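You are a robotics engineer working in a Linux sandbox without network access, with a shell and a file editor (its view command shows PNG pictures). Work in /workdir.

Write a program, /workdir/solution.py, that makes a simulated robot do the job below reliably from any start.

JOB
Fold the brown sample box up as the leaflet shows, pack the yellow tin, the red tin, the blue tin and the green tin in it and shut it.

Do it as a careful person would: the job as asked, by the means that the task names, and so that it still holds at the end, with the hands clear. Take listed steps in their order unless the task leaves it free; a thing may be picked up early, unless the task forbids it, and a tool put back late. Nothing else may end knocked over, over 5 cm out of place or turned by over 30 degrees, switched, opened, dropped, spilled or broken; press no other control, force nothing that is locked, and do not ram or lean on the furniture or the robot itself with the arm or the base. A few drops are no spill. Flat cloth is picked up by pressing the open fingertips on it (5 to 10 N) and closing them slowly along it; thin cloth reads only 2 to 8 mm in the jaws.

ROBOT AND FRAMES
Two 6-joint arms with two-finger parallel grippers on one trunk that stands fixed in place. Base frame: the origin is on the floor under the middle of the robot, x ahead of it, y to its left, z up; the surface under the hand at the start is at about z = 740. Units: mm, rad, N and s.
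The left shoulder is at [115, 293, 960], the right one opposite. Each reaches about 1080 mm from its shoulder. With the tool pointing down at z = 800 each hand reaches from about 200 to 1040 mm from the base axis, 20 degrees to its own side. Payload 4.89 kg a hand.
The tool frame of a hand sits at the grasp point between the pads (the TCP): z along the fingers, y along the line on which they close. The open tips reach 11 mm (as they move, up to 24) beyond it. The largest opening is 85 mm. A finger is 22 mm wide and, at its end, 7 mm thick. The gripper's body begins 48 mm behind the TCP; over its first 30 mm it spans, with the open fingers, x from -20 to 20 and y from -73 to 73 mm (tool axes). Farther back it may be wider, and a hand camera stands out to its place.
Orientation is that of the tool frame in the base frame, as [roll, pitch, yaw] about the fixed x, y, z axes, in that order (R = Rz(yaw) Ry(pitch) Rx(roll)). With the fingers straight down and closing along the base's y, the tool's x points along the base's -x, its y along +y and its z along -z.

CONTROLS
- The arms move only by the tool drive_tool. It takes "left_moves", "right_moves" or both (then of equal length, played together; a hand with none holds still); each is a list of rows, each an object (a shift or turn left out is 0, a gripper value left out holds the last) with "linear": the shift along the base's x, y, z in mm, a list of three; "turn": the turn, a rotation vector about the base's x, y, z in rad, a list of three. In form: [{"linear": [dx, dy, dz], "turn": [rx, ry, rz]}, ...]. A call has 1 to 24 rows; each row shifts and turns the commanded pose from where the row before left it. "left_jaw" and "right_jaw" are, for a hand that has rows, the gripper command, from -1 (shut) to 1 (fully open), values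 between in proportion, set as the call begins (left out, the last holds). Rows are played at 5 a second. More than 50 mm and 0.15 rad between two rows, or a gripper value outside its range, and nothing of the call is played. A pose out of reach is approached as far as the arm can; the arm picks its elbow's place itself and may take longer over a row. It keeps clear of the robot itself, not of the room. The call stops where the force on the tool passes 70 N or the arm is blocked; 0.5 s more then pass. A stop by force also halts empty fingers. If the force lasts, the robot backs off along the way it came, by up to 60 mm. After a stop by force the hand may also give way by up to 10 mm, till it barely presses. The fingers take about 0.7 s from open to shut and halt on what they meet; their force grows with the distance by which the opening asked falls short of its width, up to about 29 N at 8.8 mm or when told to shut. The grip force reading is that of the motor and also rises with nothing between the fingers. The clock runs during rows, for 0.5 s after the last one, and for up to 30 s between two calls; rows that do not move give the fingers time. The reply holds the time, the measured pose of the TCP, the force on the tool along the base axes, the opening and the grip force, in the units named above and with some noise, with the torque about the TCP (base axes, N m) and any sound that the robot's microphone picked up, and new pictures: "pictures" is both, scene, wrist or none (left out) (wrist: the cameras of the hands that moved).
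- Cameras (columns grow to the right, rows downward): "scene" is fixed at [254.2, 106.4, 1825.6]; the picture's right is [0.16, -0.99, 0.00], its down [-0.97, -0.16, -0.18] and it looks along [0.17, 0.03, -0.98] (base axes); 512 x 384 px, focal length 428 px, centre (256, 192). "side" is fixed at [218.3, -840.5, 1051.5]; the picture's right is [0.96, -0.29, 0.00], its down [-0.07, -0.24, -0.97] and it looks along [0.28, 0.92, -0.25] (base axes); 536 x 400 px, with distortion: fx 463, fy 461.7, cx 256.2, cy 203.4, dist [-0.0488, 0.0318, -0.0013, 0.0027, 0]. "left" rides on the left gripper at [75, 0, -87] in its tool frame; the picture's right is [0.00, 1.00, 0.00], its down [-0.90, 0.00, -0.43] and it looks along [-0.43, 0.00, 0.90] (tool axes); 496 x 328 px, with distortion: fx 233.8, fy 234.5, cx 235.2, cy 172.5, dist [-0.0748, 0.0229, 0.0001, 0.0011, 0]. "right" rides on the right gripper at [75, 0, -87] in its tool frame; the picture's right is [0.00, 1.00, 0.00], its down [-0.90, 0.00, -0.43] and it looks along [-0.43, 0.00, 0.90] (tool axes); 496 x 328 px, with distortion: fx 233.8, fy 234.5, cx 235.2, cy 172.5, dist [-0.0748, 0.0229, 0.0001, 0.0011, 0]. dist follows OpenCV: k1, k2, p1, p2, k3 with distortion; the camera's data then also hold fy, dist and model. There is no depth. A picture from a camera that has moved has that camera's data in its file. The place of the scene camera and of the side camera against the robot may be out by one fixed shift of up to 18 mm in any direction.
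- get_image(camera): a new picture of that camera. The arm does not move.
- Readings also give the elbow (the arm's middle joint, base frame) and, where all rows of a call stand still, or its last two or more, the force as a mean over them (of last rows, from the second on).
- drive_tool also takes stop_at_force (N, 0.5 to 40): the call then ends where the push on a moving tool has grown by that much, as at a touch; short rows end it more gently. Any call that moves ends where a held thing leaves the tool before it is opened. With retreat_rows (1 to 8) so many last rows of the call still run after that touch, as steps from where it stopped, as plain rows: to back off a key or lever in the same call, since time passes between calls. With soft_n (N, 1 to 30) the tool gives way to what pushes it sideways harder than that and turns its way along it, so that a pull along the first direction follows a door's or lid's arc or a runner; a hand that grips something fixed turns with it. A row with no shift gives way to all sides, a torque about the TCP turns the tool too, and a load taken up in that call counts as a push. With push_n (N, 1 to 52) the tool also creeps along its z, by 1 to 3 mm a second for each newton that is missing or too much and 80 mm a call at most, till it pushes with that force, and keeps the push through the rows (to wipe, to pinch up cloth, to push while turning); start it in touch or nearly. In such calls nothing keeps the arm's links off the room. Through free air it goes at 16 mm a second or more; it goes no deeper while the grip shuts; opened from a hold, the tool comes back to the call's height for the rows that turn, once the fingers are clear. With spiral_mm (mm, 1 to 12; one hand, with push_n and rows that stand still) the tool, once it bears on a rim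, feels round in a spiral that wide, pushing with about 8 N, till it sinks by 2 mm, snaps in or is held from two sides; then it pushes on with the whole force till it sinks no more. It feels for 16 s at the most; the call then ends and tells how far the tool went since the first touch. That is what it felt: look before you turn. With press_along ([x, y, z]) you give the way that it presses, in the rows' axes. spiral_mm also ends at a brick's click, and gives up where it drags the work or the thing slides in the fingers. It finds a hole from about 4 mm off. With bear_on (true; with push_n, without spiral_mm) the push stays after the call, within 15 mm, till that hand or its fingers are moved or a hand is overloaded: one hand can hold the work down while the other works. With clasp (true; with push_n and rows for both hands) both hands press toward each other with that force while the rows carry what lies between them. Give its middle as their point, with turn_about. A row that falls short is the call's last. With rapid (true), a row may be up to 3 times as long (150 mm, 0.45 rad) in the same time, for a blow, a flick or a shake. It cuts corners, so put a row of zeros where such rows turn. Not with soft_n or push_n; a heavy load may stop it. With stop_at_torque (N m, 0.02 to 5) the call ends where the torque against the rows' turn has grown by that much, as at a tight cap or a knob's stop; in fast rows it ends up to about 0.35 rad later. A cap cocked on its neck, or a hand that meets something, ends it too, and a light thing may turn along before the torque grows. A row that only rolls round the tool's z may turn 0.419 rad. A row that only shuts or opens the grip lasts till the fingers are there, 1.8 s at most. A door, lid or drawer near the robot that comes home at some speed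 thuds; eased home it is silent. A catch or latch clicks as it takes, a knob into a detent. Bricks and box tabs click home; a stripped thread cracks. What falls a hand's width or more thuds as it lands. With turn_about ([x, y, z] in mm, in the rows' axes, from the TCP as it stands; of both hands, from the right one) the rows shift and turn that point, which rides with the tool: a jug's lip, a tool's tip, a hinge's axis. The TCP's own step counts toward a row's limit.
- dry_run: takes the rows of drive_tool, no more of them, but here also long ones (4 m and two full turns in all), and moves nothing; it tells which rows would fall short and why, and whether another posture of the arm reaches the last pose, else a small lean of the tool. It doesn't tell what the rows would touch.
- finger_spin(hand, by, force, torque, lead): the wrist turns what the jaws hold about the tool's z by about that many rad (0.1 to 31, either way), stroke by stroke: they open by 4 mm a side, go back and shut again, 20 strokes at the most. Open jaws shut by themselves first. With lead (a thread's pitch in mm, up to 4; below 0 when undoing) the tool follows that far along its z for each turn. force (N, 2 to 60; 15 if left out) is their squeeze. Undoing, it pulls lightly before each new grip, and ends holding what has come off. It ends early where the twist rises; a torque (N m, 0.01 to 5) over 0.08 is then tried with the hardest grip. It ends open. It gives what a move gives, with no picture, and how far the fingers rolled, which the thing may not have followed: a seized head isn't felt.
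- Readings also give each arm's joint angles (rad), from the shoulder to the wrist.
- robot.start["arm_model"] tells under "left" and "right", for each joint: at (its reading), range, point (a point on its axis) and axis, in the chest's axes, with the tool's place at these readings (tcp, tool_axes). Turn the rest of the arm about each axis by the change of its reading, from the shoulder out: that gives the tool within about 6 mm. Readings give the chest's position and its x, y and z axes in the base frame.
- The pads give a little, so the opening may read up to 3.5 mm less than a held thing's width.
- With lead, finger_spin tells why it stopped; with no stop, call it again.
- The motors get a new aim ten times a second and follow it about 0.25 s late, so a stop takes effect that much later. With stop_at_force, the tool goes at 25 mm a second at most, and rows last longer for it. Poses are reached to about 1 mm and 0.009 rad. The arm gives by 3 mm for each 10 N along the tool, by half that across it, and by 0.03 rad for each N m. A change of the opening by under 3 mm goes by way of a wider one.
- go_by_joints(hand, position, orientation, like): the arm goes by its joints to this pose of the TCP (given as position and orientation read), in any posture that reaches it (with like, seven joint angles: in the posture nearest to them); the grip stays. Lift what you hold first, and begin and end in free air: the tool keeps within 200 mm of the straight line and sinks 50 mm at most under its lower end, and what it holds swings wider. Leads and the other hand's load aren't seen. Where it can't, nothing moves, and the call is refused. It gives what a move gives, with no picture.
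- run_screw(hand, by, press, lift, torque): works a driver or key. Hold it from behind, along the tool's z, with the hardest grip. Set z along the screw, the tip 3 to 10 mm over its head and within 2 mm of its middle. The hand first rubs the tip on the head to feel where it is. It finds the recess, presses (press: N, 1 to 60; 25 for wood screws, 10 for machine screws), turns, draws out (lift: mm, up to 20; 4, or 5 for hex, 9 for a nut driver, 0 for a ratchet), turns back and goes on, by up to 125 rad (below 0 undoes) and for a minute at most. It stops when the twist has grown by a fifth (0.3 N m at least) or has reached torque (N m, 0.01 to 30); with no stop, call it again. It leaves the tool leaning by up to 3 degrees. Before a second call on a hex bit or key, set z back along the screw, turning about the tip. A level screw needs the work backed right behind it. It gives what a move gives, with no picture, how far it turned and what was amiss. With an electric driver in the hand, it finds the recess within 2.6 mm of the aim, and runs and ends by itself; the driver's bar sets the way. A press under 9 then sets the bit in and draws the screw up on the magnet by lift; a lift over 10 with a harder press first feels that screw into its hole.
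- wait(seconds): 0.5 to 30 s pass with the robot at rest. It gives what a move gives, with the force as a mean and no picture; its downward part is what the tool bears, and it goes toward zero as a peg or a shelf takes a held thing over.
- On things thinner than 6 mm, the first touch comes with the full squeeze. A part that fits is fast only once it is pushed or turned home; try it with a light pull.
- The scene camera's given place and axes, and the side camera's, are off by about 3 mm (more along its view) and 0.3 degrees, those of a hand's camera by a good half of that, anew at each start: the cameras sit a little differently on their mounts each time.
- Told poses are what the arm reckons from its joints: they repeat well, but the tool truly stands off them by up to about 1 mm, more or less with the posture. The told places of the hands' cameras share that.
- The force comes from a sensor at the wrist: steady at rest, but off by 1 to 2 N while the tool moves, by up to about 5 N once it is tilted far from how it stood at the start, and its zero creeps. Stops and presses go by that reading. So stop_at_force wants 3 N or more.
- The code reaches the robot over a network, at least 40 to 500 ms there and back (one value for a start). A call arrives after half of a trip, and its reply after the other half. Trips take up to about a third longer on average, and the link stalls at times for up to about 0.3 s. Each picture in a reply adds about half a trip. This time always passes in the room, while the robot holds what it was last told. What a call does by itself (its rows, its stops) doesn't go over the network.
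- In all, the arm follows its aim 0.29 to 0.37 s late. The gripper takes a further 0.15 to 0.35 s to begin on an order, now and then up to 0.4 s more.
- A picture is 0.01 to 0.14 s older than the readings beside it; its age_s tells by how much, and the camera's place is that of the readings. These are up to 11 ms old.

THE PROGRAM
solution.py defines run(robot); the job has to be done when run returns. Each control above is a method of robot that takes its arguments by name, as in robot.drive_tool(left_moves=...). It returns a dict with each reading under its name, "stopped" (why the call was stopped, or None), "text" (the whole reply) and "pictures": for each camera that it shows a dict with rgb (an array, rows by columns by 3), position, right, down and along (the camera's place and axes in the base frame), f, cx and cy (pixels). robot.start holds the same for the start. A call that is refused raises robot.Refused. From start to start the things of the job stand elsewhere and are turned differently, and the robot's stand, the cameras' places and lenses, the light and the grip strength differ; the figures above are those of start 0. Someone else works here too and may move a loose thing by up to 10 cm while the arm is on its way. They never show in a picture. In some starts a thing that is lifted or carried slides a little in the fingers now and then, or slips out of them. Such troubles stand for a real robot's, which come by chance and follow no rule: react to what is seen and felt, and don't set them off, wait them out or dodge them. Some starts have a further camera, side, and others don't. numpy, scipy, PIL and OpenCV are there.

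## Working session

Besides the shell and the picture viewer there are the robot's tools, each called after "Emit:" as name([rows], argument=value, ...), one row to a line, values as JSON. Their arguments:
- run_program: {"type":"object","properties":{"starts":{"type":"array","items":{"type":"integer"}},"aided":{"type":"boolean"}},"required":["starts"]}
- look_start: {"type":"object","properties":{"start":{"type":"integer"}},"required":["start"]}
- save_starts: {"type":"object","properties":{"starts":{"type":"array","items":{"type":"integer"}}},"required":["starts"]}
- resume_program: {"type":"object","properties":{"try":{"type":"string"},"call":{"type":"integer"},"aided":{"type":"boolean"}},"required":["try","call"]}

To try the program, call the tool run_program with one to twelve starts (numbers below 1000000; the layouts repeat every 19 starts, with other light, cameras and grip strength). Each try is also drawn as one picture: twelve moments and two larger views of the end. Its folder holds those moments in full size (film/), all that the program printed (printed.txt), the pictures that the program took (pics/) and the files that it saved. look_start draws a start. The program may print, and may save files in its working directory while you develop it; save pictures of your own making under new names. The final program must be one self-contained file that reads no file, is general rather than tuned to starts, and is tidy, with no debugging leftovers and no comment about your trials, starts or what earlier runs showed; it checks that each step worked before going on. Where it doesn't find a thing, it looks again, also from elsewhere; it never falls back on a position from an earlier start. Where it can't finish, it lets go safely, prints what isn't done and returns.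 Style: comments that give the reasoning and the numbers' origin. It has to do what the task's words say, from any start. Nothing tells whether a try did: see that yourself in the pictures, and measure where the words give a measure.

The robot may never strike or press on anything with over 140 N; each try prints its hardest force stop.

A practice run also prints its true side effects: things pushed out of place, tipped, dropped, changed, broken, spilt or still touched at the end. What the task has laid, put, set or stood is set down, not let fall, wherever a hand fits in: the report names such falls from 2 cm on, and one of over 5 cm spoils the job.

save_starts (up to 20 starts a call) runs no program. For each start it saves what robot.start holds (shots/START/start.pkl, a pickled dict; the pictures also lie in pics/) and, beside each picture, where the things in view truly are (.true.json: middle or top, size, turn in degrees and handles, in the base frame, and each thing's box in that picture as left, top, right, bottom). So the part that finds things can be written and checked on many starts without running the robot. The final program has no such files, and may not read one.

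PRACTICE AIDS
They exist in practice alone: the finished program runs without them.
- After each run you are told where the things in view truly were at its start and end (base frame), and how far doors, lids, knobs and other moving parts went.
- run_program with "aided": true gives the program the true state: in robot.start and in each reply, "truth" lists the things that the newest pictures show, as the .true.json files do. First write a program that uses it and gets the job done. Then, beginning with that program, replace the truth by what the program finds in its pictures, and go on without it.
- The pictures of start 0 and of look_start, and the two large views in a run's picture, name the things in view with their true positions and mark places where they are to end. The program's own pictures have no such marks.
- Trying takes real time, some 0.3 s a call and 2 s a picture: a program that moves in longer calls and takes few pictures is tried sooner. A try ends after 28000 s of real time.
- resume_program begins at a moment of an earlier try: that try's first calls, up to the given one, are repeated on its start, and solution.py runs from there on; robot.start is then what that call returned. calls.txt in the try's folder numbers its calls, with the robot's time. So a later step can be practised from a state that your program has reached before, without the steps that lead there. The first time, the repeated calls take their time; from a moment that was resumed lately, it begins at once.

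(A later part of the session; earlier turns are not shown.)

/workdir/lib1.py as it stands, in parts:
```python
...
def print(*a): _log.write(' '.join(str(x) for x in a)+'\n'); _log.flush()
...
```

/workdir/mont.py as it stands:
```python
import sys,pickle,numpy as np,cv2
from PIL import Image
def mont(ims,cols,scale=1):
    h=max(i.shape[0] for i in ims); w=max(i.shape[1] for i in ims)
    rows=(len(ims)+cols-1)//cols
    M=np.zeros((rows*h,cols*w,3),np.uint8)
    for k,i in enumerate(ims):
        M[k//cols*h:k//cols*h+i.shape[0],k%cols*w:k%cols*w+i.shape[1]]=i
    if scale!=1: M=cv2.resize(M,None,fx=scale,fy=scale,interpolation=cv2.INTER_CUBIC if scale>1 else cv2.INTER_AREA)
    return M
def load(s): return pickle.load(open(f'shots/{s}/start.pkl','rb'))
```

```bash
cd /workdir; cat lib1.py; cat st.py; cat e5.py
```

```text
import numpy as np, cv2, pickle, time, json
from scipy.spatial.transform import Rotation as Rot
np.set_printoptions(precision=1,suppress=True,linewidth=200)
rad=np.radians
_log=open('log.txt','w')
def print(*a): _log.write(' '.join(str(x) for x in a)+'\n'); _log.flush()
def unit(v):
    v=np.asarray(v,float); return v/np.linalg.norm(v)
def frame(z,y=None,x=None):
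    z=unit(z)
    if y is not None:
        y=np.asarray(y,float); y=unit(y-z*(y@z)); x=np.cross(y,z)
    else:
        x=np.asarray(x,float); x=unit(x-z*(x@z)); y=np.cross(z,x)
    return np.column_stack([x,y,z])
def rv(v): return Rot.from_rotvec(v).as_matrix()
def RX(d): return rv([rad(d),0,0])
def RY(d): return rv([0,rad(d),0])
def RZ(d): return rv([0,0,rad(d)])
DOWN=np.diag([-1.,1,-1])
def tipz(w): return 24-57.15+np.sqrt(57.15**2-(w/2-5.5)**2)
def jawcmd(w): return float(np.clip(w/42.5-1,-1,1))
SHORT={'left side':'Ls','right side':'Rs','left front ear':'Lfe','right front ear':'Rfe','front wall':'FW','wall top':'WT','inner wall':'IW','left back ear':'Lbe','right back ear':'Rbe','back wall':'BW','lid':'Lid','left lid wing':'Lw','right lid wing':'Rw','lid flap':'Fl'}
class Arms:
    """poses are in the box frame (z=0 on the mat)"""
    def __init__(s,robot,O,ang):
        s.r=robot; s.last=robot.start; s.p={}; s.R={}; s.O=np.array([O[0],O[1],740.]); s.B=RZ(ang); s.n=0; s.both=True
        s.w={h:s.last[h+'_width'] for h in('left','right')}
        s.f0={h:np.zeros(3) for h in('left','right')}
        for h in('left','right'): s.sync(h)
    def meas(s,h):
        return s.B.T@(np.array(s.last[h+'_position'],float)-s.O), s.B.T@Rot.from_euler('xyz',s.last[h+'_orientation']).as_matrix()
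    def sync(s,h): s.p[h],s.R[h]=s.meas(h)
    def rebase(s,O,ang):
        O=np.array([O[0],O[1],740.]); B=RZ(ang)
        for h in s.p:
            s.p[h]=B.T@(s.B@s.p[h]+s.O-O); s.R[h]=B.T@s.B@s.R[h]
        s.O,s.B=O,B
    def force(s,h): return s.B.T@np.array(s.last[h+'_ft_force'])-s.f0[h]
    def tare(s,h): s.f0[h]=s.B.T@np.array(s.last[h+'_ft_force'])
    def tip(s,h):
        p,R=s.meas(h); return p+R[:,2]*tipz(s.last[h+'_width'])
    def rows(s,h,path,step,astep):
        rows=[]; p0,R0=s.p[h],s.R[h]
        for p,R in path:
            d=p-p0; w=Rot.from_matrix(R@R0.T).as_rotvec()
            n=max(1,int(np.ceil(max(np.linalg.norm(d)/step,np.linalg.norm(w)/astep)-1e-6)))
            rows+=[{'linear':(s.B@d/n).tolist(),'turn':(s.B@w/n).tolist()}]*n; p0,R0=p,R
        return rows
    def play(s,paths,step=40,astep=0.13,w=None,pics=None,hold=0,tag='',**kw):
        rows={h:s.rows(h,paths[h],step,astep) for h in paths}
        n=max(len(r) for r in rows.values())+hold
        for h in rows: rows[h]=rows[h]+[{'linear':[0,0,0]}]*(n-len(rows[h]))
        for i in range(0,n,24):
            a={h+'_moves':rows[h][i:i+24] for h in rows}
            for h in (w or {}): a[h+'_jaw']=jawcmd(w[h]); s.w[h]=w[h]
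            if pics and i+24>=n: a['pictures']=pics
            s.last=s.r.drive_tool(**a,**kw); s.n+=1
            if 'out of reach' in s.last['text'] and not s.last['stopped']:
                print([l for l in s.last['text'].split('\n') if 'out of reach' in l]); s.last['stopped']='           reach'
            if s.last['stopped']: break
        if s.last['stopped'] and 'held thing left' in s.last['stopped']:
            print('held thing left')
            for h in paths: s.sync(h)
            return s.play({h:paths[h][-1:] for h in paths},step,astep,w,pics,hold,tag,**kw)
        for h in paths:
            if s.last['stopped'] or 'push_n' in kw or 'soft_n' in kw: s.sync(h)
            else: s.p[h],s.R[h]=paths[h][-1]
        snd=[l for l in s.last['text'].split('\n') if not l.startswith(('left','right','chest','time','stopped','stops so'))]
        if tag or (s.last['stopped'] and 'stop_at_force' not in kw) or snd:
            print('#%d t%.0f'%(s.n,s.last['time']),tag,*['| %s tip %s F %s w%.1f'%(h[0],s.tip(h),s.force(h),s.last[h+'_width']) for h in paths],*['o%s'%s.force(h).round().astype(int) for h in s.p if h not in paths],('STOP '+str(s.last['stopped'])[11:70].replace('the force on the tool ','')) if s.last['stopped'] else '',' '.join(snd)[:200])
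        if pics: s.truth(s.last)
        if 'passed its limit' in str(s.last['stopped']): print(s.last['stopped']); s.look('side'); raise RuntimeError('stop')
        return s.last
    def tcp(s,h,tip,R,w=None,off=(0,0,0)):
        w=s.w[h] if w is None else w
        return np.array(tip,float)-R@(np.array(off,float)+[0,0,tipz(w)]),R
    def go(s,h,tip=None,R=None,w=None,off=(0,0,0),**kw):
        R=s.R[h] if R is None else R
        pose=(s.p[h],R) if tip is None else s.tcp(h,tip,R,w,off)
        return s.play({h:[pose]},w=None if w is None else {h:w},**kw)
    def by(s,h,d,**kw): return s.play({h:[(s.p[h]+d,s.R[h])]},**kw)
    def path(s,h,pts,off=(0,0,0),w=None,**kw):
        return s.play({h:[s.tcp(h,t,R,w,off) for t,R in pts]},w=None if w is None else {h:w},**kw)
    def truth(s,r):
        T=r.get('truth')
        if not T: return
        if isinstance(T,dict): T=T['things']
        o=[]
        for t in T:
            n=t['name'].replace('brown sample box ','')
            if n in SHORT and abs(t['now'])>0.7: o.append('%s %.0f'%(SHORT[n],t['now']))
            if n=='brown sample box':
                s.box=t; d=s.B.T@(np.array(t['centre'])-s.O); da=(t['yaw']+180-np.degrees(np.arctan2(s.B[1,0],s.B[0,0]))+180)%360-180
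                if np.linalg.norm(d-[0,0,1])>1.4 or abs(da)>1 or t['tilt']: o.insert(0,'box %s dyaw %.0f tilt %s;'%(d,da,t['tilt']))
        print('    T:',' '.join(o))
    def look(s,*cams):
        for c in cams:
            r=s.r.get_image(camera=c); s.truth(r); s.n+=1
        return r
F,B='left','right'
def hold(A,h,x,y,R,w=0,n=30,z=18):
    A.go(h,[x,y,z+60],R,w=w)
    A.go(h,[x,y,z],R,hold=2,step=25); A.tare(h)
    A.by(h,[0,0,-20],stop_at_force=4)
    A.by(h,[0,0,0],hold=3,push_n=n,bear_on=True,press_along=[0,0,-1])
def unhold(A,h,up=60):
    A.by(h,[0,0,25],step=13,hold=1); A.sync(h); A.by(h,[0,0,up-15])
class Flap:
    def __init__(s,A,h,hinge,out,L,R,w=30):
        s.A,s.h,s.L,s.R,s.w=A,h,L,R,w; s.hinge=np.array([*hinge,0.]); s.out=np.array([*out,0.]); s.z=0.9
        s.side=np.cross([0,0,1],s.out)
    def P(s,u,z,v=0): return (s.hinge+s.out*(11+u)+s.side*v+[0,0,s.z+z],s.R)
    def N(s): return s.A.force(s.h)@s.out
    def rep(s):
        A,h=s.A,s.h; p=A.tip(h)-s.hinge; f=A.force(h)
        return 'u%.1f z%.1f N%.1f Fz%.1f;'%(p@s.out-11,p[2]-s.z,f@s.out,f[2])
    def pry(s,top=62,tag='',N0=10):
        A,h,P=s.A,s.h,s.P
        A.path(h,[P(s.L+8,70)],w=s.w); A.path(h,[P(s.L+8,12),P(s.L+8,6),P(s.L+8,3)],step=25,hold=2); A.tare(h)
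        A.by(h,[0,0,-7],step=.6,stop_at_force=3,tag='touch'); s.z=A.tip(h)[2]; A.by(h,[0,0,1])
        u=s.L-3
        for k in range(4):
            A.path(h,[P(s.L+4,.3),P(u,.3)],step=3,hold=2); o=[s.rep()]
            while k==0 and s.N()<N0-2 and u>s.L-12:
                u-=max(1,(N0-s.N())/2.5); A.path(h,[P(u,.3)],hold=2); o.append(s.rep())
            if k==0: s.L=(A.tip(h)-s.hinge)@s.out-11; u=min(u,s.L-3.5)
            arc=lambda a:P(u*np.cos(rad(a))+1.3*np.sin(rad(a)),u*np.sin(rad(a))+1.3*(1-np.cos(rad(a))))
            A.path(h,[arc(a) for a in (2,6,12,20,28)],hold=2); o.append(s.rep()); ok=s.N()>2.5; a=28
            if ok:
                A.path(h,[arc(a) for a in np.linspace(36,top,4)],hold=2); o.append(s.rep()); a=top; ok=np.linalg.norm(A.force(h))>2.5
            print('#%d'%A.n,tag,'pry L%.1f z%.1f'%(s.L,s.z),*o)
            A.path(h,[P((s.L+6)*np.cos(rad(b)),(s.L+6)*np.sin(rad(b))) for b in np.linspace(a,10,4)]+[P(s.L+6,3)],step=15)
            if ok: return True
            if k==1: raise RuntimeError('pry')
    def raise_(s,v=0,tag=''):
        A,h,L=s.A,s.h,s.L; P=lambda u,z:s.P(u,z,v)
        A.path(h,[P(L+6,3),P(.88*L,3),P(.72*L,.3*L),P(.5*L,.48*L)],step=6,hold=2); print('#%d'%A.n,tag,'raised',s.rep())
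    def over(s,top,r=33,v=0,dwell=10,tag='',wait=0):
        A,h,L=s.A,s.h,s.L; P=lambda u,z:s.P(u,z,v)
        def Q(a): return P(r*np.cos(rad(a))+1.3*np.sin(rad(a)),r*np.sin(rad(a))-1.3*np.cos(rad(a))+1.3)
        A.path(h,[Q(a) for a in list(range(90,top,10))+[top]],step=8,hold=dwell); print('#%d'%A.n,tag,'over',s.rep())
        if wait: A.look('side'); A.last=A.r.wait(seconds=wait); A.n+=1; print('waited',s.rep())
        A.path(h,[Q(a) for a in range(top-10,99,-15)]+[P(5,L+20)],step=14)
def ear(A,h,sx,sy,yaw0,top=163,r=52):
    def P(a,z=16,dx=0): return ([sx*(87.5+dx-r*np.sin(rad(a))),sy*(66+r*np.cos(rad(a))),z],RZ(yaw0+sx*sy*a)@DOWN)
    A.path(h,[P(0,75,6)],w=40); A.path(h,[P(0,16,6)],step=25)
    A.path(h,[P(0,16,6),P(0)],w=1,hold=3,tag='ear pinched')
    A.path(h,[P(a) for a in np.linspace(8,90,11)],hold=2,astep=.145,tag='ear 90'); print('   M',A.last[h+'_moment'])
    A.path(h,[P(a) for a in np.linspace(98,top,10)],hold=10,astep=.145,tag='ear top'); print('   M',A.last[h+'_moment'])
    A.path(h,[P(a) for a in np.linspace(top-8,86,10)],astep=.145)
    A.path(h,[P(86)],w=20,hold=2); A.path(h,[P(86,75)],step=25); A.look('side')
def sides(A):
    hold(A,F,0,45,RX(-45)@RZ(-90)@DOWN,w=25)
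    for sx in(1,-1):
        f=Flap(A,B,(sx*86.5,25),(sx,0),48,DOWN)
        f.pry(tag='side'); f.raise_(v=-sx*30); f.over(148,v=-sx*30,dwell=2,wait=20 if sx>0 else 10)
    A.go(B,[-60,-150,130],DOWN)
    unhold(A,F,110)
def front_ears(A):
    A.go(F,[0,170,110],RZ(-90)@DOWN)
    hold(A,B,0,-40,RX(45)@RZ(90)@DOWN,w=40)
    ear(A,F,-1,1,90); ear(A,F,1,1,-90); A.go(F,[0,150,90],RZ(-90)@DOWN)
def front_wall(A):
    f=Flap(A,F,(0,121),(0,1),49,RZ(-90)@DOWN,w=10)
    f.pry(top=50,tag='front'); A.look('side')
    dy=f.L-49
    def T(th,psi,d=0,up=0): return ([0,69+dy+52*np.cos(rad(th))+22*np.cos(rad(psi))+d,2.2+52*np.sin(rad(th))+22*np.sin(rad(psi))+up],RX(psi-90)@DOWN)
    A.by(F,[0,0,50]); A.path(F,[T(0,45,32,50)],w=30); A.path(F,[T(0,45,32),T(0,45)],step=15,tag='scoop')
    A.path(F,[T(0,45)],w=0,hold=4,tag='pinch'); A.look('side')
    A.path(F,[T(t,45+t*.65) for t in range(5,90,6)],step=10,hold=4,tag='up'); A.look('side')
    A.path(F,[T(t,t+18) for t in range(80,45,-8)],step=10)
    A.path(F,[T(48,66)]*3+[T(48,66,18,42)],w=40,step=20); A.look('side')
def roll(A):
    def T(y,z,a,w): return A.tcp(F,[0,y,z],RX(-a)@DOWN,w,(0,w/2,0))
    A.play({F:[T(190,100,35,60),T(190,50,60,60)]},w={F:60})
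    A.play({F:[T(165,14,60,60),T(120,14,60,60),T(85,26,60,60),T(70,33,60,60)]},step=8,hold=2,tag='roll in'); A.look('side')
    A.play({F:[T(70,33,58,46)]},step=8)
    A.play({F:[T(70,33,58,46),T(70,33,52,46),T(70,33,46,34)]},w={F:46},hold=2,tag='w46'); A.look('side')
    A.play({F:[T(70,32,a,34) for a in (44,37,30,23)]},w={F:34},step=6,hold=2,tag='roll 2'); A.look('side')
    A.play({F:[T(70,30,a,34) for a in (15,7,0)]+[T(70,22,0,34)]},step=6,hold=2,tag='roll down'); A.look('side')
    A.play({F:[T(70,20,0,26),T(70,15,0,24)]},w={F:24},hold=3,tag='w'); A.look('side')
    A.go(F,[0,65.5,13],DOWN,w=0,hold=6,tag='squeeze'); A.look('side')
    A.by(F,[0,0,-5],step=3,hold=2,tag='down'); A.look('side')
    A.go(F,w=30,hold=4,tag='open'); A.look('side')
def pinch_fw(A,h,x,R=DOWN):
    A.go(h,[x,65.5,75],R,w=30); A.go(h,[x,65.5,16],R,step=25); A.go(h,w=0,hold=4,tag='pinch fw')
def let_go(A,h,up=62):
    A.go(h,w=30,hold=3); A.by(h,[0,0,up],step=30)
def back_ears(A):
    pinch_fw(A,F,-48); unhold(A,B,70)
    ear(A,B,1,-1,90,r=47)
    let_go(A,F); pinch_fw(A,F,48)
    ear(A,B,-1,-1,-90,r=47)
    let_go(A,F); A.go(F,[0,260,160])
def tip_tray(A,O=None,ang=0):
    pinch_fw(A,B,0)
    def P(a): return (np.array([0,-69,1.3])+RX(a)@[0,134.5,14.7],RX(a)@DOWN)
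    A.path(B,[P(a) for a in range(5,46,5)],hold=2,tag='tip 45'); print('   M',A.last[B+'_moment']); A.look('side')
    A.path(B,[P(a) for a in range(51,94,6)],hold=10,tag='tip 93'); print('   M',A.last[B+'_moment']); A.look('side')
    A.path(B,[P(a) for a in range(84,-1,-7)],hold=1,tag='back'); A.look('side')
    if O is not None:
        A.by(B,[0,0,3]); A.rebase(O,ang); A.go(B,[0,65.5,19],DOWN,step=20); A.by(B,[0,0,-3])
    let_go(A,B,100); A.go(B,[-40,40,260]); A.go(B,[-40,-300,260]); A.look('side')
def hold_lid(A):
    R=RX(-30)@RZ(90)@DOWN; s=82
    def P(b,n=1.3): return (np.array([0,-69,1.3])+RX(-b)@[0,-s,n]+[0,-9.5,5.5],R)
    A.go(F,[0,-40,150],R,w=30); A.path(F,[P(55,15)],step=25)
    A.path(F,[P(b) for b in (52,44,36,28,20,12,6)],step=8,hold=2); A.tare(F)
    A.by(F,[0,0,-20],stop_at_force=4)
    A.by(F,[0,0,0],hold=3,push_n=30,bear_on=True,press_along=[0,0,-1],tag='lid held'); A.look('side')
def lid_flaps(A,sxs=(1,-1)):
    for sx in sxs:
        R=RZ(85+sx*85)@DOWN
        if sx<0: A.go(B,[30,-290,110],RZ(90)@DOWN)
        A.go(B,[sx*140,-220,110],R,w=10)
        f=Flap(A,B,(sx*82,-183),(sx,0),39.5,R,w=10)
        f.pry(tag='wing'); f.raise_(v=-sx*20); f.over(180,r=29,v=-sx*20,dwell=12); A.look('side')
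    A.go(B,[-60,-300,110],RZ(45)@DOWN)
    f=Flap(A,B,(0,-245),(0,-1),40,RZ(90)@DOWN,w=10)
    f.pry(tag='flap'); f.raise_(); f.over(118,r=29,dwell=4); A.look('side')
    A.go(B,[0,-330,200])
def release_lid(A):
    R=RX(-30)@RZ(90)@DOWN; s=82
    def P(b,n=1.3): return (np.array([0,-69,1.3])+RX(-b)@[0,-s,n]+[0,-9.5,5.5],R)
    A.path(F,[P(b) for b in (6,14,22,30,38,46,54)]+[P(55,25)],step=6)
    A.go(F,[0,0,160]); A.look('side')

def right_tray(A,a0=36):
    def P(a,up=0): return (np.array([0,-69,1.3])+RX(a)@[0,134.5,14.7+up],RX(a)@DOWN)
    A.go(F,[0,-20,230],RZ(45)@DOWN); A.path(F,[P(a0,75)],w=36); A.path(F,[P(a0,5)],step=25)
    A.path(F,[P(a) for a in np.linspace(a0,0,7)],w=0,hold=2,tag='righted'); let_go(A,F,90); A.look('side')
def pack(A,tins):
    R=RZ(-90)@DOWN
    for (x,y),(px,py) in zip(tins,[(32,-26),(-32,-26),(32,21),(-32,21)]):
        q=A.B.T@(np.array([x,y,740.])-A.O)
        A.go(F,[q[0],q[1],110],R,w=60); A.go(F,[q[0],q[1],10],R,hold=1); A.tare(F); A.go(F,w=0,hold=5,tag='grip'); A.w[F]=40
        A.go(F,[q[0],q[1],100],R,hold=3,tag='lifted'); A.go(F,[px,py,100],R); A.go(F,[px,py,14],R,step=25,hold=2); A.tare(F)
        A.by(F,[0,0,-10],stop_at_force=5,tag='set'); A.go(F,w=49,hold=3); A.by(F,[0,0,95])
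    A.look('side')
def shut(A):
    RF=RX(-45)@RZ(-90)@DOWN
    hold(A,F,0,65.5-7.8,RF,w=60,n=22,z=66)
    H=np.array([0,-69,49.3]); C=np.array([0,-69,1.3])
    def Up(U,b): return A.tcp(B,U,RX(90-b)@DOWN,85,(0,42.5,0))
    def Lo(b,zl=29): return A.tcp(B,[0,-70.3,zl],RX(90-b)@DOWN,85,(0,-42.5,0))
    bw=lambda a,r: C+RX(-a)@[0,-r,-1.3]
    ld=lambda f,s: H+RX(f)@[0,s,1.3]
    A.play({B:[Up([0,-260,170],35),Up([0,-240,95],35)]},w={B:85})
    A.play({B:[Up(bw(a,r),35) for a,r in((30,165),(37,160),(45,155),(55,148),(65,140),(75,132),(85,124),(90,119))]},step=12,hold=2,tag='bw up'); A.look('side')
    A.play({B:[Up(ld(f,70),35) for f in range(84,44,-6)]+[Lo(35),Lo(40)]},step=10,hold=2,tag='lid 38'); A.look('side')
    A.by(F,[0,12,16],step=10,hold=1); A.sync(F); A.go(F,[0,115,62],RF)
    A.play({B:[Lo(b) for b in (44,48,51)]},hold=2,tag='lid 25'); A.look('side')
    def Fc(y,z): return A.tcp(F,[0,y,z],RF,60,(11,0,0))
    A.play({F:[Fc(100,100),Fc(70,92),Fc(58,80),Fc(51,70)]},step=8,hold=2,tag='tuck'); A.look('side')
    A.play({B:[Lo(b) for b in (54,57,60,63)],F:[Fc(51,69),Fc(51,68),Fc(53,68),Fc(56,68)]},hold=2,tag='lid 13'); A.look('side')
    A.play({F:[Fc(110,90)]})
    A.play({B:[Lo(b) for b in (66,69,72,75,77)]},hold=3,tag='lid 0'); A.look('side')
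    A.go(F,[0,40,80],RF); A.go(F,[0,40,66],RF,hold=2); A.tare(F); A.by(F,[0,0,-16],stop_at_force=12,tag='press'); A.look('side')
    A.by(B,[0,-40,60]); A.look('side'); A.by(F,[0,0,20],step=5); A.by(F,[0,40,80]); A.look('side'); A.last=A.r.wait(seconds=10); A.look('side')
def run(robot):
    A=Arms(robot,(481,-49),0); A.w[F]=60; A.w[B]=85
    RF=RX(-45)@RZ(-90)@DOWN
    def Lo(b,zl=29): return A.tcp(B,[0,-70.3,zl],RX(90-b)@DOWN,85,(0,-42.5,0))
    def Fc(y,z): return A.tcp(F,[0,y,z],RF,60,(-11,0,0))
    A.by(F,[0,0,14],step=7,hold=1); A.sync(F); A.go(F,[0,115,70],RF)
    A.play({B:[Lo(b) for b in (44,48,52)]},hold=2,tag='lid 25'); A.look('side')
    A.play({F:[Fc(100,95),Fc(72,85),Fc(60,76),Fc(54,70)]},step=8,hold=2,tag='tuck'); A.look('side')
    A.play({B:[Lo(b) for b in (54,56,58,60,62)],F:[Fc(54,70),Fc(54,69),Fc(54,68),Fc(55,68),Fc(57,68)]},hold=2,tag='lid 13'); A.look('side')
    A.play({F:[Fc(110,90)]}); A.look('side')
    A.play({B:[Lo(b) for b in (66,69,72,75,76)]},hold=3,tag='lid 0'); A.look('side')
    A.go(F,[0,40,80],RF); A.go(F,[0,40,66],RF,hold=2); A.tare(F); A.by(F,[0,0,-14],step=2,stop_at_force=8,tag='press'); A.look('side')
    A.by(B,[0,-70,110]); A.look('side'); A.by(F,[0,0,12],step=2); A.by(F,[0,40,80]); A.look('side')
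    for k in range(3): A.last=A.r.wait(seconds=20); A.look('side')
    A.look('left','scene')
```

```bash
cd /workdir; cat sol/a_base.py sol/b_vision.py; cat tv.py
```

```text
"""Fold the sample box as its leaflet shows, pack the four tins and shut the lid.

One hand holds the card while the other folds. The box is found, and each fold is checked, by
fitting a hinged model of the card to its outline against the green mat. Lengths are in mm and
angles in degrees. The box frame has its origin on the mat under the middle of the box's floor,
X across the sides, Y toward the front wall and z up.
"""
import cv2
import numpy as np
from scipy.spatial.transform import Rotation

TABLE = 740.0  # height of the mat in the base frame
UP = np.array([0.0, 0.0, 1.0])
DOWN = np.diag([-1.0, 1.0, -1.0])  # tool at yaw 0: fingers down, closing along y, camera toward -x


class Trouble(Exception):
    """A step did not work."""


def turn(axis, degrees):
    return Rotation.from_rotvec(np.radians(degrees) * np.asarray(axis, float)).as_matrix()


def rx(degrees):
    return turn([1, 0, 0], degrees)


def rz(degrees):
    return turn(UP, degrees)


def cos(degrees):
    return np.cos(np.radians(degrees))


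def sin(degrees):
    return np.sin(np.radians(degrees))


def heading(vector):
    return np.degrees(np.arctan2(vector[1], vector[0]))


def wrap(degrees, middle=0.0):
    return (degrees - middle + 180) % 360 - 180 + middle


class Frame:
    """A place and a turn on the mat."""

    def __init__(self, x, y, angle):
        self.x, self.y, self.angle = float(x), float(y), float(wrap(angle))
        self.origin = np.array([x, y, TABLE], float)
        self.axes = rz(angle)

    def out(self, points):
        return self.origin + np.asarray(points, float) @ self.axes.T

    def into(self, points):
        return (np.asarray(points, float) - self.origin) @ self.axes

    def shifted(self, dx, dy):
        return Frame(*self.out([dx, dy, 0])[:2], self.angle)

    def gap(self, other):
        """How far a point of the box is displaced between the two frames, at the most."""
        return np.hypot(self.x - other.x, self.y - other.y) + 150 * abs(sin(wrap(self.angle - other.angle) / 2)) * 2


BASE = Frame(0, 0, 0)


# ---------------------------------------------------------------- the card

CARD = 2.6  # thickness; the creases lie in the card's middle plane


def mirrored(half):
    return half + [(-x, y) for x, y in reversed(half)]


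def card_panels():
    """name: (parent, point on the crease, direction away from it, convex outline), as measured on the flat blank."""
    panels = {
        'floor': (None, None, None, mirrored([(86.5, -69), (86.5, 69)])),
        'front wall': ('floor', (0, 69), (0, 1), mirrored([(86.5, 69), (86.5, 117.4)])),
        'wall top': ('front wall', (0, 117.4), (0, 1), mirrored([(83, 117.4), (83, 124)])),
        'inner wall': ('wall top', (0, 124), (0, 1), mirrored([(83, 124), (80, 170), (63, 172)])),
        'back wall': ('floor', (0, -69), (0, -1), mirrored([(86.5, -117), (86.5, -69)])),
        'lid': ('back wall', (0, -117), (0, -1), mirrored([(82, -245), (82, -117)])),
        'flap': ('lid', (0, -245), (0, -1), mirrored([(66, -285), (77, -245)])),
    }
    for s in (1, -1):
        for name, parent, point, out, outline in [
            ('side', 'floor', (86.5, 0), (1, 0), [(86.5, -66), (134.5, -66), (134.5, 66), (86.5, 66)]),
            ('front ear', ('side', s), (0, 66), (0, 1), [(89, 66), (132, 66), (132, 107), (121, 126), (89, 126)]),
            ('back ear', ('side', s), (0, -66), (0, -1), [(89, -66), (132, -66), (132, -101), (121, -121), (89, -121)]),
            ('wing', 'lid', (82, 0), (1, 0), [(82, -124), (93, -127), (104, -135), (114, -149), (121.5, -167),
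                                               (121.5, -223), (82, -238)]),
        ]:
            panels[name, s] = (parent, (s * point[0], point[1]), (s * out[0], out[1]), [(s * x, y) for x, y in outline])
    return panels


PANELS = card_panels()


def card_shape(folds, tipped=0.0):
    """The corners of both faces of each panel in the box frame, for the given crease angles.

    tipped is how far the floor is tipped up about its back crease.
    """
    crease = np.array([0, -69, CARD / 2])
    placed, shape = {}, []
    for name, (parent, point, out, outline) in PANELS.items():
        if parent is None:
            axes = rx(tipped)
            shift = crease - axes @ crease
        else:
            point = np.array([*point, CARD / 2])
            fold = turn([out[1], -out[0], 0], folds.get(name, 0.0))
            axes, shift = placed[parent]
            axes, shift = axes @ fold, shift + axes @ (point - fold @ point)
        placed[name] = axes, shift
        shape.append(np.array([(x, y, z) for z in (0, CARD) for x, y in outline]) @ axes.T + shift)
    return shape


# ---------------------------------------------------------------- pictures

class Picture:
    """A picture with its camera, and with how card-like or mat-like each pixel is."""

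    def __init__(self, data, name, mount=(0, 0, 0)):
        self.name = name
        self.data = data
        self.axes = np.array([data['right'], data['down'], data['along']], float)
        self.place = np.array(data['position'], float) + np.asarray(mount) @ self.axes
        self.rgb = cv2.GaussianBlur(np.asarray(data['rgb'], np.float32), (0, 0), 0.7)
        red, green, blue = np.moveaxis(self.rgb, 2, 0)
        # Red less green changes in proportion across an edge, so it places the edge. Ratios do not
        # depend on the light's strength, so they tell card (about +0.12) from mat (about -0.2).
        self.redness = red - green
        ratio = self.redness / (red + green + 20)
        self.mat = ratio < -0.055
        self.card = (ratio > 0.025) & (red - blue > 0.12 * (red + blue + 20))
        self.likeness = self.card.astype(np.float32) - self.mat

    def pixels(self, points, mount=(0, 0, 0)):
        """Where base-frame points show, as array indices (column, row); far outside if out of view."""
        local = (points - self.place) @ self.axes.T - mount
        depth = np.maximum(local[..., 2], 1.0)
        x, y = local[..., 0] / depth, local[..., 1] / depth
        r2 = x * x + y * y
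        k1, k2, p1, p2, k3 = self.data.get('dist', np.zeros(5))
        within = np.minimum(r2, 2.5)  # the lens model holds within the picture alone
        gain = 1 + within * (k1 + within * (k2 + within * k3)) + 2 * (p1 * y + p2 * x) * (r2 < 2.5)
        u = self.data['f'] * (x * gain + p2 * within) + self.data['cx']
        v = self.data.get('fy', self.data['f']) * (y * gain + p1 * within) + self.data['cy']
        return np.clip(np.stack([u, v], -1) - 0.5, -3000, 3000)

    def top_view(self, image, middle, half, cell, z=0.0):
        """The image laid on the level plane z above the mat: rows run along x, columns along y."""
        steps = [np.arange(-(h // cell), h // cell + 1) * cell for h in np.broadcast_to(half, 2)]
        x, y = np.meshgrid(middle[0] + steps[0], middle[1] + steps[1], indexing='ij')
        return sample(image, self.pixels(np.stack([x, y, np.full(x.shape, TABLE + z)], -1)))


def sample(image, pixels):
    """The image's values at a 2-D array of pixels; 0 outside it."""
    return cv2.remap(image.astype(np.float32), pixels.astype(np.float32), None, cv2.INTER_LINEAR)


def fill(size, polygons):
    mask = np.zeros(size, np.uint8)
    for corners in polygons:
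        cv2.fillConvexPoly(mask, cv2.convexHull(np.round(corners * 16).astype(np.int32)), 1, shift=4)
    return mask


def search_box(picture, shape, guess, reach, turns, cell=4):
    """The frame near the guess in which the box's outline has card inside and mat round it."""
    half = 340  # the flat blank reaches 293 from its origin
    view = picture.top_view(picture.likeness, guess.origin, reach + half, cell)
    size = 2 * (half // cell) + 1
    best = (-np.inf, guess)
    for angle in guess.angle + np.asarray(turns):
        shadows = []
        for corners in shape:  # raised panels hide the part of the mat that lies behind them
            ray = Frame(guess.x, guess.y, angle).out(corners) - picture.place
            on_mat = picture.place + ray * (TABLE - picture.place[2]) / np.minimum(ray[:, 2:], -30)
            shadows.append((on_mat - guess.origin)[:, 1::-1] / cell + size // 2)
        inside = fill((size, size), shadows)
        ring = cv2.dilate(inside, np.ones((9, 9))) - inside
        rim = inside - cv2.erode(inside, np.ones((9, 9)))
        score = cv2.matchTemplate(view, (0.15 * inside + rim - 1.15 * ring).astype(np.float32), cv2.TM_CCORR)
        i, j = np.unravel_index(score.argmax(), score.shape)
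        if score[i, j] > best[0]:
            best = (score[i, j], Frame(guess.x + (i - score.shape[0] // 2) * cell,
                                       guess.y + (j - score.shape[1] // 2) * cell, angle))
    return best[1]


def search_fold(pictures, frame, folds, tipped, name):
    """The angle of one crease at which the box's outline agrees best with the pictures."""
    def agreement(angle):
        shape = card_shape({**folds, name: angle}, tipped)
        return sum(p.likeness[fill(p.mat.shape, [p.pixels(frame.out(c)) for c in shape]) > 0].sum() for p in pictures)

    # Of angles that look alike, as when the panel shows against other card, the expected one is kept.
    expected = folds.get(name, 0.0)
    return max(expected + np.arange(-120, 61, 5.0), key=lambda a: agreement(a) - abs(a - expected) if a > -25 else -np.inf)


def outline_edges(picture, frame, shape, width):
    """Points of the box's outline and the card's edge found within width pixels of each.

    Gives each point as two corners (indices) and a share between them, its outward direction in
    the picture and the edge's pixel; last comes the number of points that the picture could show.
    """
    pixels = [picture.pixels(frame.out(corners)) for corners in shape]
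    covered = fill(picture.mat.shape, pixels)
    first, second, share, start = [], [], [], 0
    for corners in pixels:
        hull = cv2.convexHull(corners.astype(np.float32), clockwise=False, returnPoints=False)[:, 0]
        for a, b in zip(hull, np.roll(hull, -1)):
            count = int(min(np.linalg.norm(corners[b] - corners[a]), 400) / 4)
            first += [start + a] * count
            second += [start + b] * count
            share += list((np.arange(count) + 0.5) / max(count, 1))
        start += len(corners)
    first, second, share = np.array(first, int), np.array(second, int), np.array(share)[:, None]
    corners, pixels = frame.out(np.vstack(shape)), np.vstack(pixels)
    at = picture.pixels(corners[first] * (1 - share) + corners[second] * share)
    along = pixels[second] - pixels[first]
    outward = along[:, ::-1] * [1, -1] / np.linalg.norm(along, axis=1, keepdims=True)

    steps = np.arange(-width - 3, width + 3.1, 0.5)
    line = at[:, None] + outward[:, None] * steps[:, None]
    height, breadth = covered.shape
    in_view = ((at > 4) & (at < [breadth - 5, height - 5])).all(1)
    exposed = in_view & (sample(covered, line[:, (steps > 1.9) & (steps < 5.1)]).max(1) < 0.3)
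    redness, likeness = sample(picture.redness, line), sample(picture.likeness, line)
    # An edge has card 3 pixels inside and mat 3 pixels outside; it lies where the redness falls fastest.
    fall = (redness[:, 4:-8] - redness[:, 8:-4]) * ((likeness[:, :-12] > 0.5) & (likeness[:, 12:] < -0.5))
    peak = (fall * (1 - 0.3 * np.abs(steps[6:-6]) / width)).argmax(1)
    weight = np.maximum(fall - 0.5 * fall.max(1, keepdims=True), 0) * (np.abs(np.arange(fall.shape[1]) - peak[:, None]) < 5)
    found = exposed & (weight.sum(1) > 0)
    offset = (weight @ steps[6:-6]) / (weight.sum(1) + 1e-9)
    # Points with neither card nor mat on both sides are hidden by a hand or lie against other things.
    clear = exposed & (np.abs(likeness[:, np.abs(np.abs(steps) - 3) < 0.1]).min(1) > 0.5)
    edge = at + outward * offset[:, None]
    return first[found], second[found], share[found], outward[found], edge[found], (clear | found).sum()


class Fit:
    """The box's frame, the named crease angles and the named cameras' shifts that suit the pictures best."""

    def __init__(self, pictures, frame, folds, tipped=0.0, creases=(), cameras=()):
        self.creases, self.cameras, self.tipped = list(creases), list(cameras), tipped
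        self.folds = dict(folds)
        start = np.array([frame.x, frame.y, frame.angle] + [folds.get(c, 0.0) for c in creases] + [0.0] * 3 * len(cameras))
        # What the pictures leave open stays as it was thought to be; a hand camera sits within about 2 mm of its place.
        spread = np.array([30, 30, 10] + [20] * len(creases) + [2] * 3 * len(cameras), float)
        values = start.copy()
        for width in (14, 8, 5, 3, 3):
            shape = self.take(values)
            edges = [outline_edges(picture, self.frame, shape, width) for picture in pictures]
            for _ in range(2):
                misses = self.misses(values, pictures, edges)
                slopes = np.array([self.misses(values + d, pictures, edges) - misses
                                   for d in 0.1 * np.eye(len(values))]).T / 0.1
                weight = 1 / (1 + (misses / (width / 4)) ** 2) ** 2
                normal = slopes.T @ (slopes * weight[:, None]) + np.diag(spread ** -2)
                values = values - np.linalg.solve(normal, slopes.T @ (weight * misses) + (values - start) / spread ** 2)
        self.hits = int((np.abs(self.misses(values, pictures, edges)) < 1.5).sum())
        self.share = self.hits / max(sum(e[-1] for e in edges), 1)
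        doubt = np.sqrt(np.diag(np.linalg.inv(normal)))  # for an error of one pixel at each point
        self.doubt = dict(zip(self.creases, doubt[3:]))
        self.good = self.hits > 40 and self.share > 0.7 and doubt[:2].max() < 1.0

    def take(self, values):
        self.frame = Frame(*values[:3])
        self.folds.update(zip(self.creases, values[3:]))
        self.mounts = dict(zip(self.cameras, values[3 + len(self.creases):].reshape(-1, 3)))
        return card_shape(self.folds, self.tipped)

    def misses(self, values, pictures, edges):
        corners = np.vstack(self.take(values))
        corners = self.frame.out(corners)
        misses = []
        for picture, (first, second, share, outward, edge, _) in zip(pictures, edges):
            at = picture.pixels(corners[first] * (1 - share) + corners[second] * share, self.mounts.get(picture.name, np.zeros(3)))
            misses.append(((at - edge) * outward).sum(1))
        return np.concatenate(misses)
import sys,time,json,glob
exec(open('sol/a_base.py').read()); exec(open('sol/b_vision.py').read())
from mont import *
def truth(s):
    T={}
    for f in glob.glob(f'shots/{s}/pics/*.true.json'):
        for t in json.load(open(f))['things']: T[t['name']]=t
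    return T
def draw(p,fit,scale=2):
    im=cv2.resize(np.array(p.data['rgb']),None,fx=scale,fy=scale,interpolation=cv2.INTER_CUBIC)
    shape=card_shape(fit.folds,fit.tipped); m=fit.mounts.get(p.name,np.zeros(3))
    for c in shape:
        h=cv2.convexHull(((p.pixels(fit.frame.out(c),m)+.5)*scale*16-8).astype(np.int32)); cv2.polylines(im,[h],True,(0,0,255),1,cv2.LINE_AA,shift=4)
    for e in outline_edges(p,fit.frame,shape,3)[4]: cv2.circle(im,tuple(((e+.5)*scale).astype(int)),1,(255,0,0),-1)
    return im
if __name__=='__main__':
    ims=[]
    for s in range(19):
        st=load(s); b=truth(s)['brown sample box']; t0=time.process_time()
        p=Picture(st['pictures']['scene'],'scene')
        f=search_box(p,card_shape({}),Frame(480,-150,0),np.array([260,420]),np.arange(0,360,4)); t1=time.process_time()
        a=Fit([p],f,{}); o='%d %.1fs %.2fs'%(s,t1-t0,time.process_time()-t1)
        def rep(a): return ' | d %5.1f %5.1f %5.1f n%3d %.2f %s'%(a.frame.x-b['centre'][0],a.frame.y-b['centre'][1],wrap(a.frame.angle-b['yaw']-180),a.hits,a.share,'ok' if a.good else 'BAD')
        q=Picture(st['pictures']['right'],'right'); g=search_box(q,card_shape({}),a.frame,120,np.arange(-30,31,3)); c=Fit([q],g,{})
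        print(o,rep(a),rep(c))
        if s in(5,13): ims.append(draw(q,c,3)[:600])
    Image.fromarray(mont(ims,1)).save('v/a.png')
```

```bash
cd /workdir; cat mont.py show.py lg mk.sh lst.py; python -c "
from mont import *
ims=[np.array(load(s)['pictures']['scene']['rgb']) for s in range(19)]
Image.fromarray(mont([i[40:340,60:480] for i in ims],4)).save('v/a.png')
"; ls runs | tail -3; ls runs/030* ; python -c "
import json
print(json.dumps(json.load(open('shots/0/pics/000_scene.true.json')))[:3500])"
```

```text
import sys,pickle,numpy as np,cv2
from PIL import Image
def mont(ims,cols,scale=1):
    h=max(i.shape[0] for i in ims); w=max(i.shape[1] for i in ims)
    rows=(len(ims)+cols-1)//cols
    M=np.zeros((rows*h,cols*w,3),np.uint8)
    for k,i in enumerate(ims):
        M[k//cols*h:k//cols*h+i.shape[0],k%cols*w:k%cols*w+i.shape[1]]=i
    if scale!=1: M=cv2.resize(M,None,fx=scale,fy=scale,interpolation=cv2.INTER_CUBIC if scale>1 else cv2.INTER_AREA)
    return M
def load(s): return pickle.load(open(f'shots/{s}/start.pkl','rb'))
# usage: show.py run cols scale pat[:x0,y0,x1,y1] ...
import sys,glob,re
from mont import *
run=sorted(glob.glob('runs/%03d_*'%int(sys.argv[1].split('.')[0])))[0] if sys.argv[1].isdigit() else sys.argv[1]
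ims=[]
for a in sys.argv[4:]:
    pat,_,crop=a.partition(':')
    fs=sorted(glob.glob(f'{run}/film/*.png')) if pat=='film' else sorted(f for f in glob.glob(f'{run}/pics/*.png')+glob.glob(f'{run}/film/*.png')+glob.glob(f'{run}/*.png') if re.search(pat,f.split('/')[-1]))
    for f in fs:
        if f.endswith('film.png'): continue
        i=np.array(Image.open(f).convert('RGB'))
        if crop: x0,y0,x1,y1=map(int,crop.split(',')); i=i[y0:y1,x0:x1]
        s=float(sys.argv[3]); i=cv2.resize(i,None,fx=s,fy=s,interpolation=cv2.INTER_CUBIC if s>1 else cv2.INTER_AREA)
        cv2.putText(i,f.split('/')[-1][:-4],(2,12),0,.45,(255,0,0),1); ims.append(i)
M=mont(ims,min(len(ims),int(sys.argv[2]))); Image.fromarray(M).save('v/a.png'); print(len(ims),M.shape)
#!/bin/bash
cd /workdir; d=$(ls -d runs/* | tail -1); echo $d; cat $d/log.txt | sed 's/  */ /g; s/\[ /[/g; s/ \]/]/g'; tail -5 $d/printed.txt
#!/bin/bash
cat lib1.py st.py $1 > solution.py
import json,glob
for s in range(19):
    T={}
    for f in glob.glob(f'shots/{s}/pics/*.true.json'):
        for t in json.load(open(f))['things']: T[t['name']]=t
    b=T['brown sample box']; l=T.get('sample box leaflet',{})
    print(s,b['centre'],b['size'],b['yaw'],T.get('brown sample box inside',{}).get('size'),'leaf',l.get('centre'),l.get('yaw'),[ (T[k]['centre'],T[k]['size']) for k in T if 'tin' in k][:4])
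    if s==0: print(list(T))
028_start0
029_start0
030_start0
calls.txt
film
film.png
log.txt
pics
printed.txt
solution.py
{"time_s": 0.0, "things": [{"name": "brown sample box", "centre": [468.0, -100.0, 741.0], "size": [173.0, 138.0, 3.0], "yaw": 173.0, "tilt": 0, "foot_top_z": [740.0, 743.0], "box": [317, 155, 385, 233]}, {"name": "yellow tin", "centre": [343.0, 262.0, 754.0], "size": [40.0, 40.0, 20.0], "yaw": -122.0, "tilt": 0, "foot_top_z": [744.0, 764.0], "box": [196, 210, 212, 226]}, {"name": "brown sample box inside", "top": [468.0, -101.0, 743.0], "size": [146.0, 101.0], "yaw": 173.0}, {"name": "red tin", "centre": [413.0, 264.0, 754.0], "size": [40.0, 40.0, 20.0], "yaw": -108.0, "tilt": 0, "foot_top_z": [744.0, 764.0], "box": [200, 182, 216, 199]}, {"name": "blue tin", "centre": [478.0, 234.0, 754.0], "size": [40.0, 40.0, 20.0], "yaw": -94.0, "tilt": 0, "foot_top_z": [744.0, 764.0], "box": [216, 160, 232, 177]}, {"name": "green tin", "centre": [548.0, 235.0, 754.0], "size": [40.0, 40.0, 20.0], "yaw": -80.0, "tilt": 0, "foot_top_z": [744.0, 764.0], "box": [221, 134, 236, 150]}, {"name": "brown sample box left front ear", "centre": [590.0, -19.0, 741.0], "handles": [[583.0, 5.0, 741.0]], "moves": "turns", "axis": [0.99, -0.13, 0.0], "pivot": [587.0, -48.0, 741.0], "now": -0.0, "shut_open": [90.0, 0.0], "box": [313, 135, 339, 154]}, {"name": "brown sample box front wall", "centre": [480.0, -7.0, 741.0], "moves": "turns", "axis": [0.99, -0.13, 0.0], "pivot": [477.0, -31.0, 741.0], "now": -0.0, "shut_open": [90.0, 0.0], "box": [298, 149, 333, 218]}, {"name": "brown sample box wall top", "centre": [483.0, 20.0, 741.0], "moves": "turns", "axis": [0.99, -0.13, 0.0], "pivot": [483.0, 17.0, 741.0], "now": -0.0, "shut_open": [90.0, 0.0], "box": [296, 150, 315, 211]}, {"name":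 "brown sample box left side", "centre": [578.0, -113.0, 741.0], "moves": "turns", "axis": [-0.13, -0.99, 0.0], "pivot": [554.0, -110.0, 741.0], "now": 0.0, "shut_open": [90.0, 0.0], "box": [335, 138, 388, 169]}, {"name": "brown sample box inner wall", "centre": [487.0, 47.0, 741.0], "handles": [[489.0, 62.0, 741.0]], "moves": "turns", "axis": [0.99, -0.13, 0.0], "pivot": [484.0, 23.0, 741.0], "now": 0.0, "shut_open": [90.0, 0.0], "box": [279, 146, 313, 211]}, {"name": "sample box leaflet", "centre": [805.0, -105.0, 873.0], "size": [420.0, 193.0, 265.0], "yaw": -83.0, "tilt": 0, "foot_top_z": [740.0, 1005.0], "box": [290, 0, 498, 104]}, {"name": "brown sample box left back ear", "centre": [566.0, -205.0, 741.0], "handles": [[554.0, -224.0, 741.0]], "moves": "turns", "axis": [-0.99, 0.13, 0.0], "pivot": [570.0, -179.0, 741.0], "now": 0.0, "shut_open": [90.0, 0.0], "box": [384, 153, 407, 174]}, {"name": "brown sample box right front ear", "centre": [370.0, 9.0, 741.0], "handles": [[378.0, 31.0, 741.0]], "moves": "turns", "axis": [0.99, -0.13, 0.0], "pivot": [366.0, -20.0, 741.0], "now": -0.0, "shut_open": [90.0, 0.0], "box": [292, 213, 317, 235]}, {"name": "brown sample box back wall", "centre": [457.0, -192.0, 741.0], "moves": "turns", "axis": [-0.99, 0.13, 0.0], "pivot": [460.0, -168.0, 741.0], "now": -0.0, "shut_open": [90.0, 0.0], "box": [369, 170, 403, 239]}, {"name": "brown sample box right side", "centre": [358.0, -86.0, 741.0], "moves": "turns", "axis": [0.13, 0.99, 0.0], "pivot": [382.0, -89.0, 741.0], "now": 0.0, "shut_open": [90.0, 0.0], "box": [312, 218, 368, 251]}]}
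```

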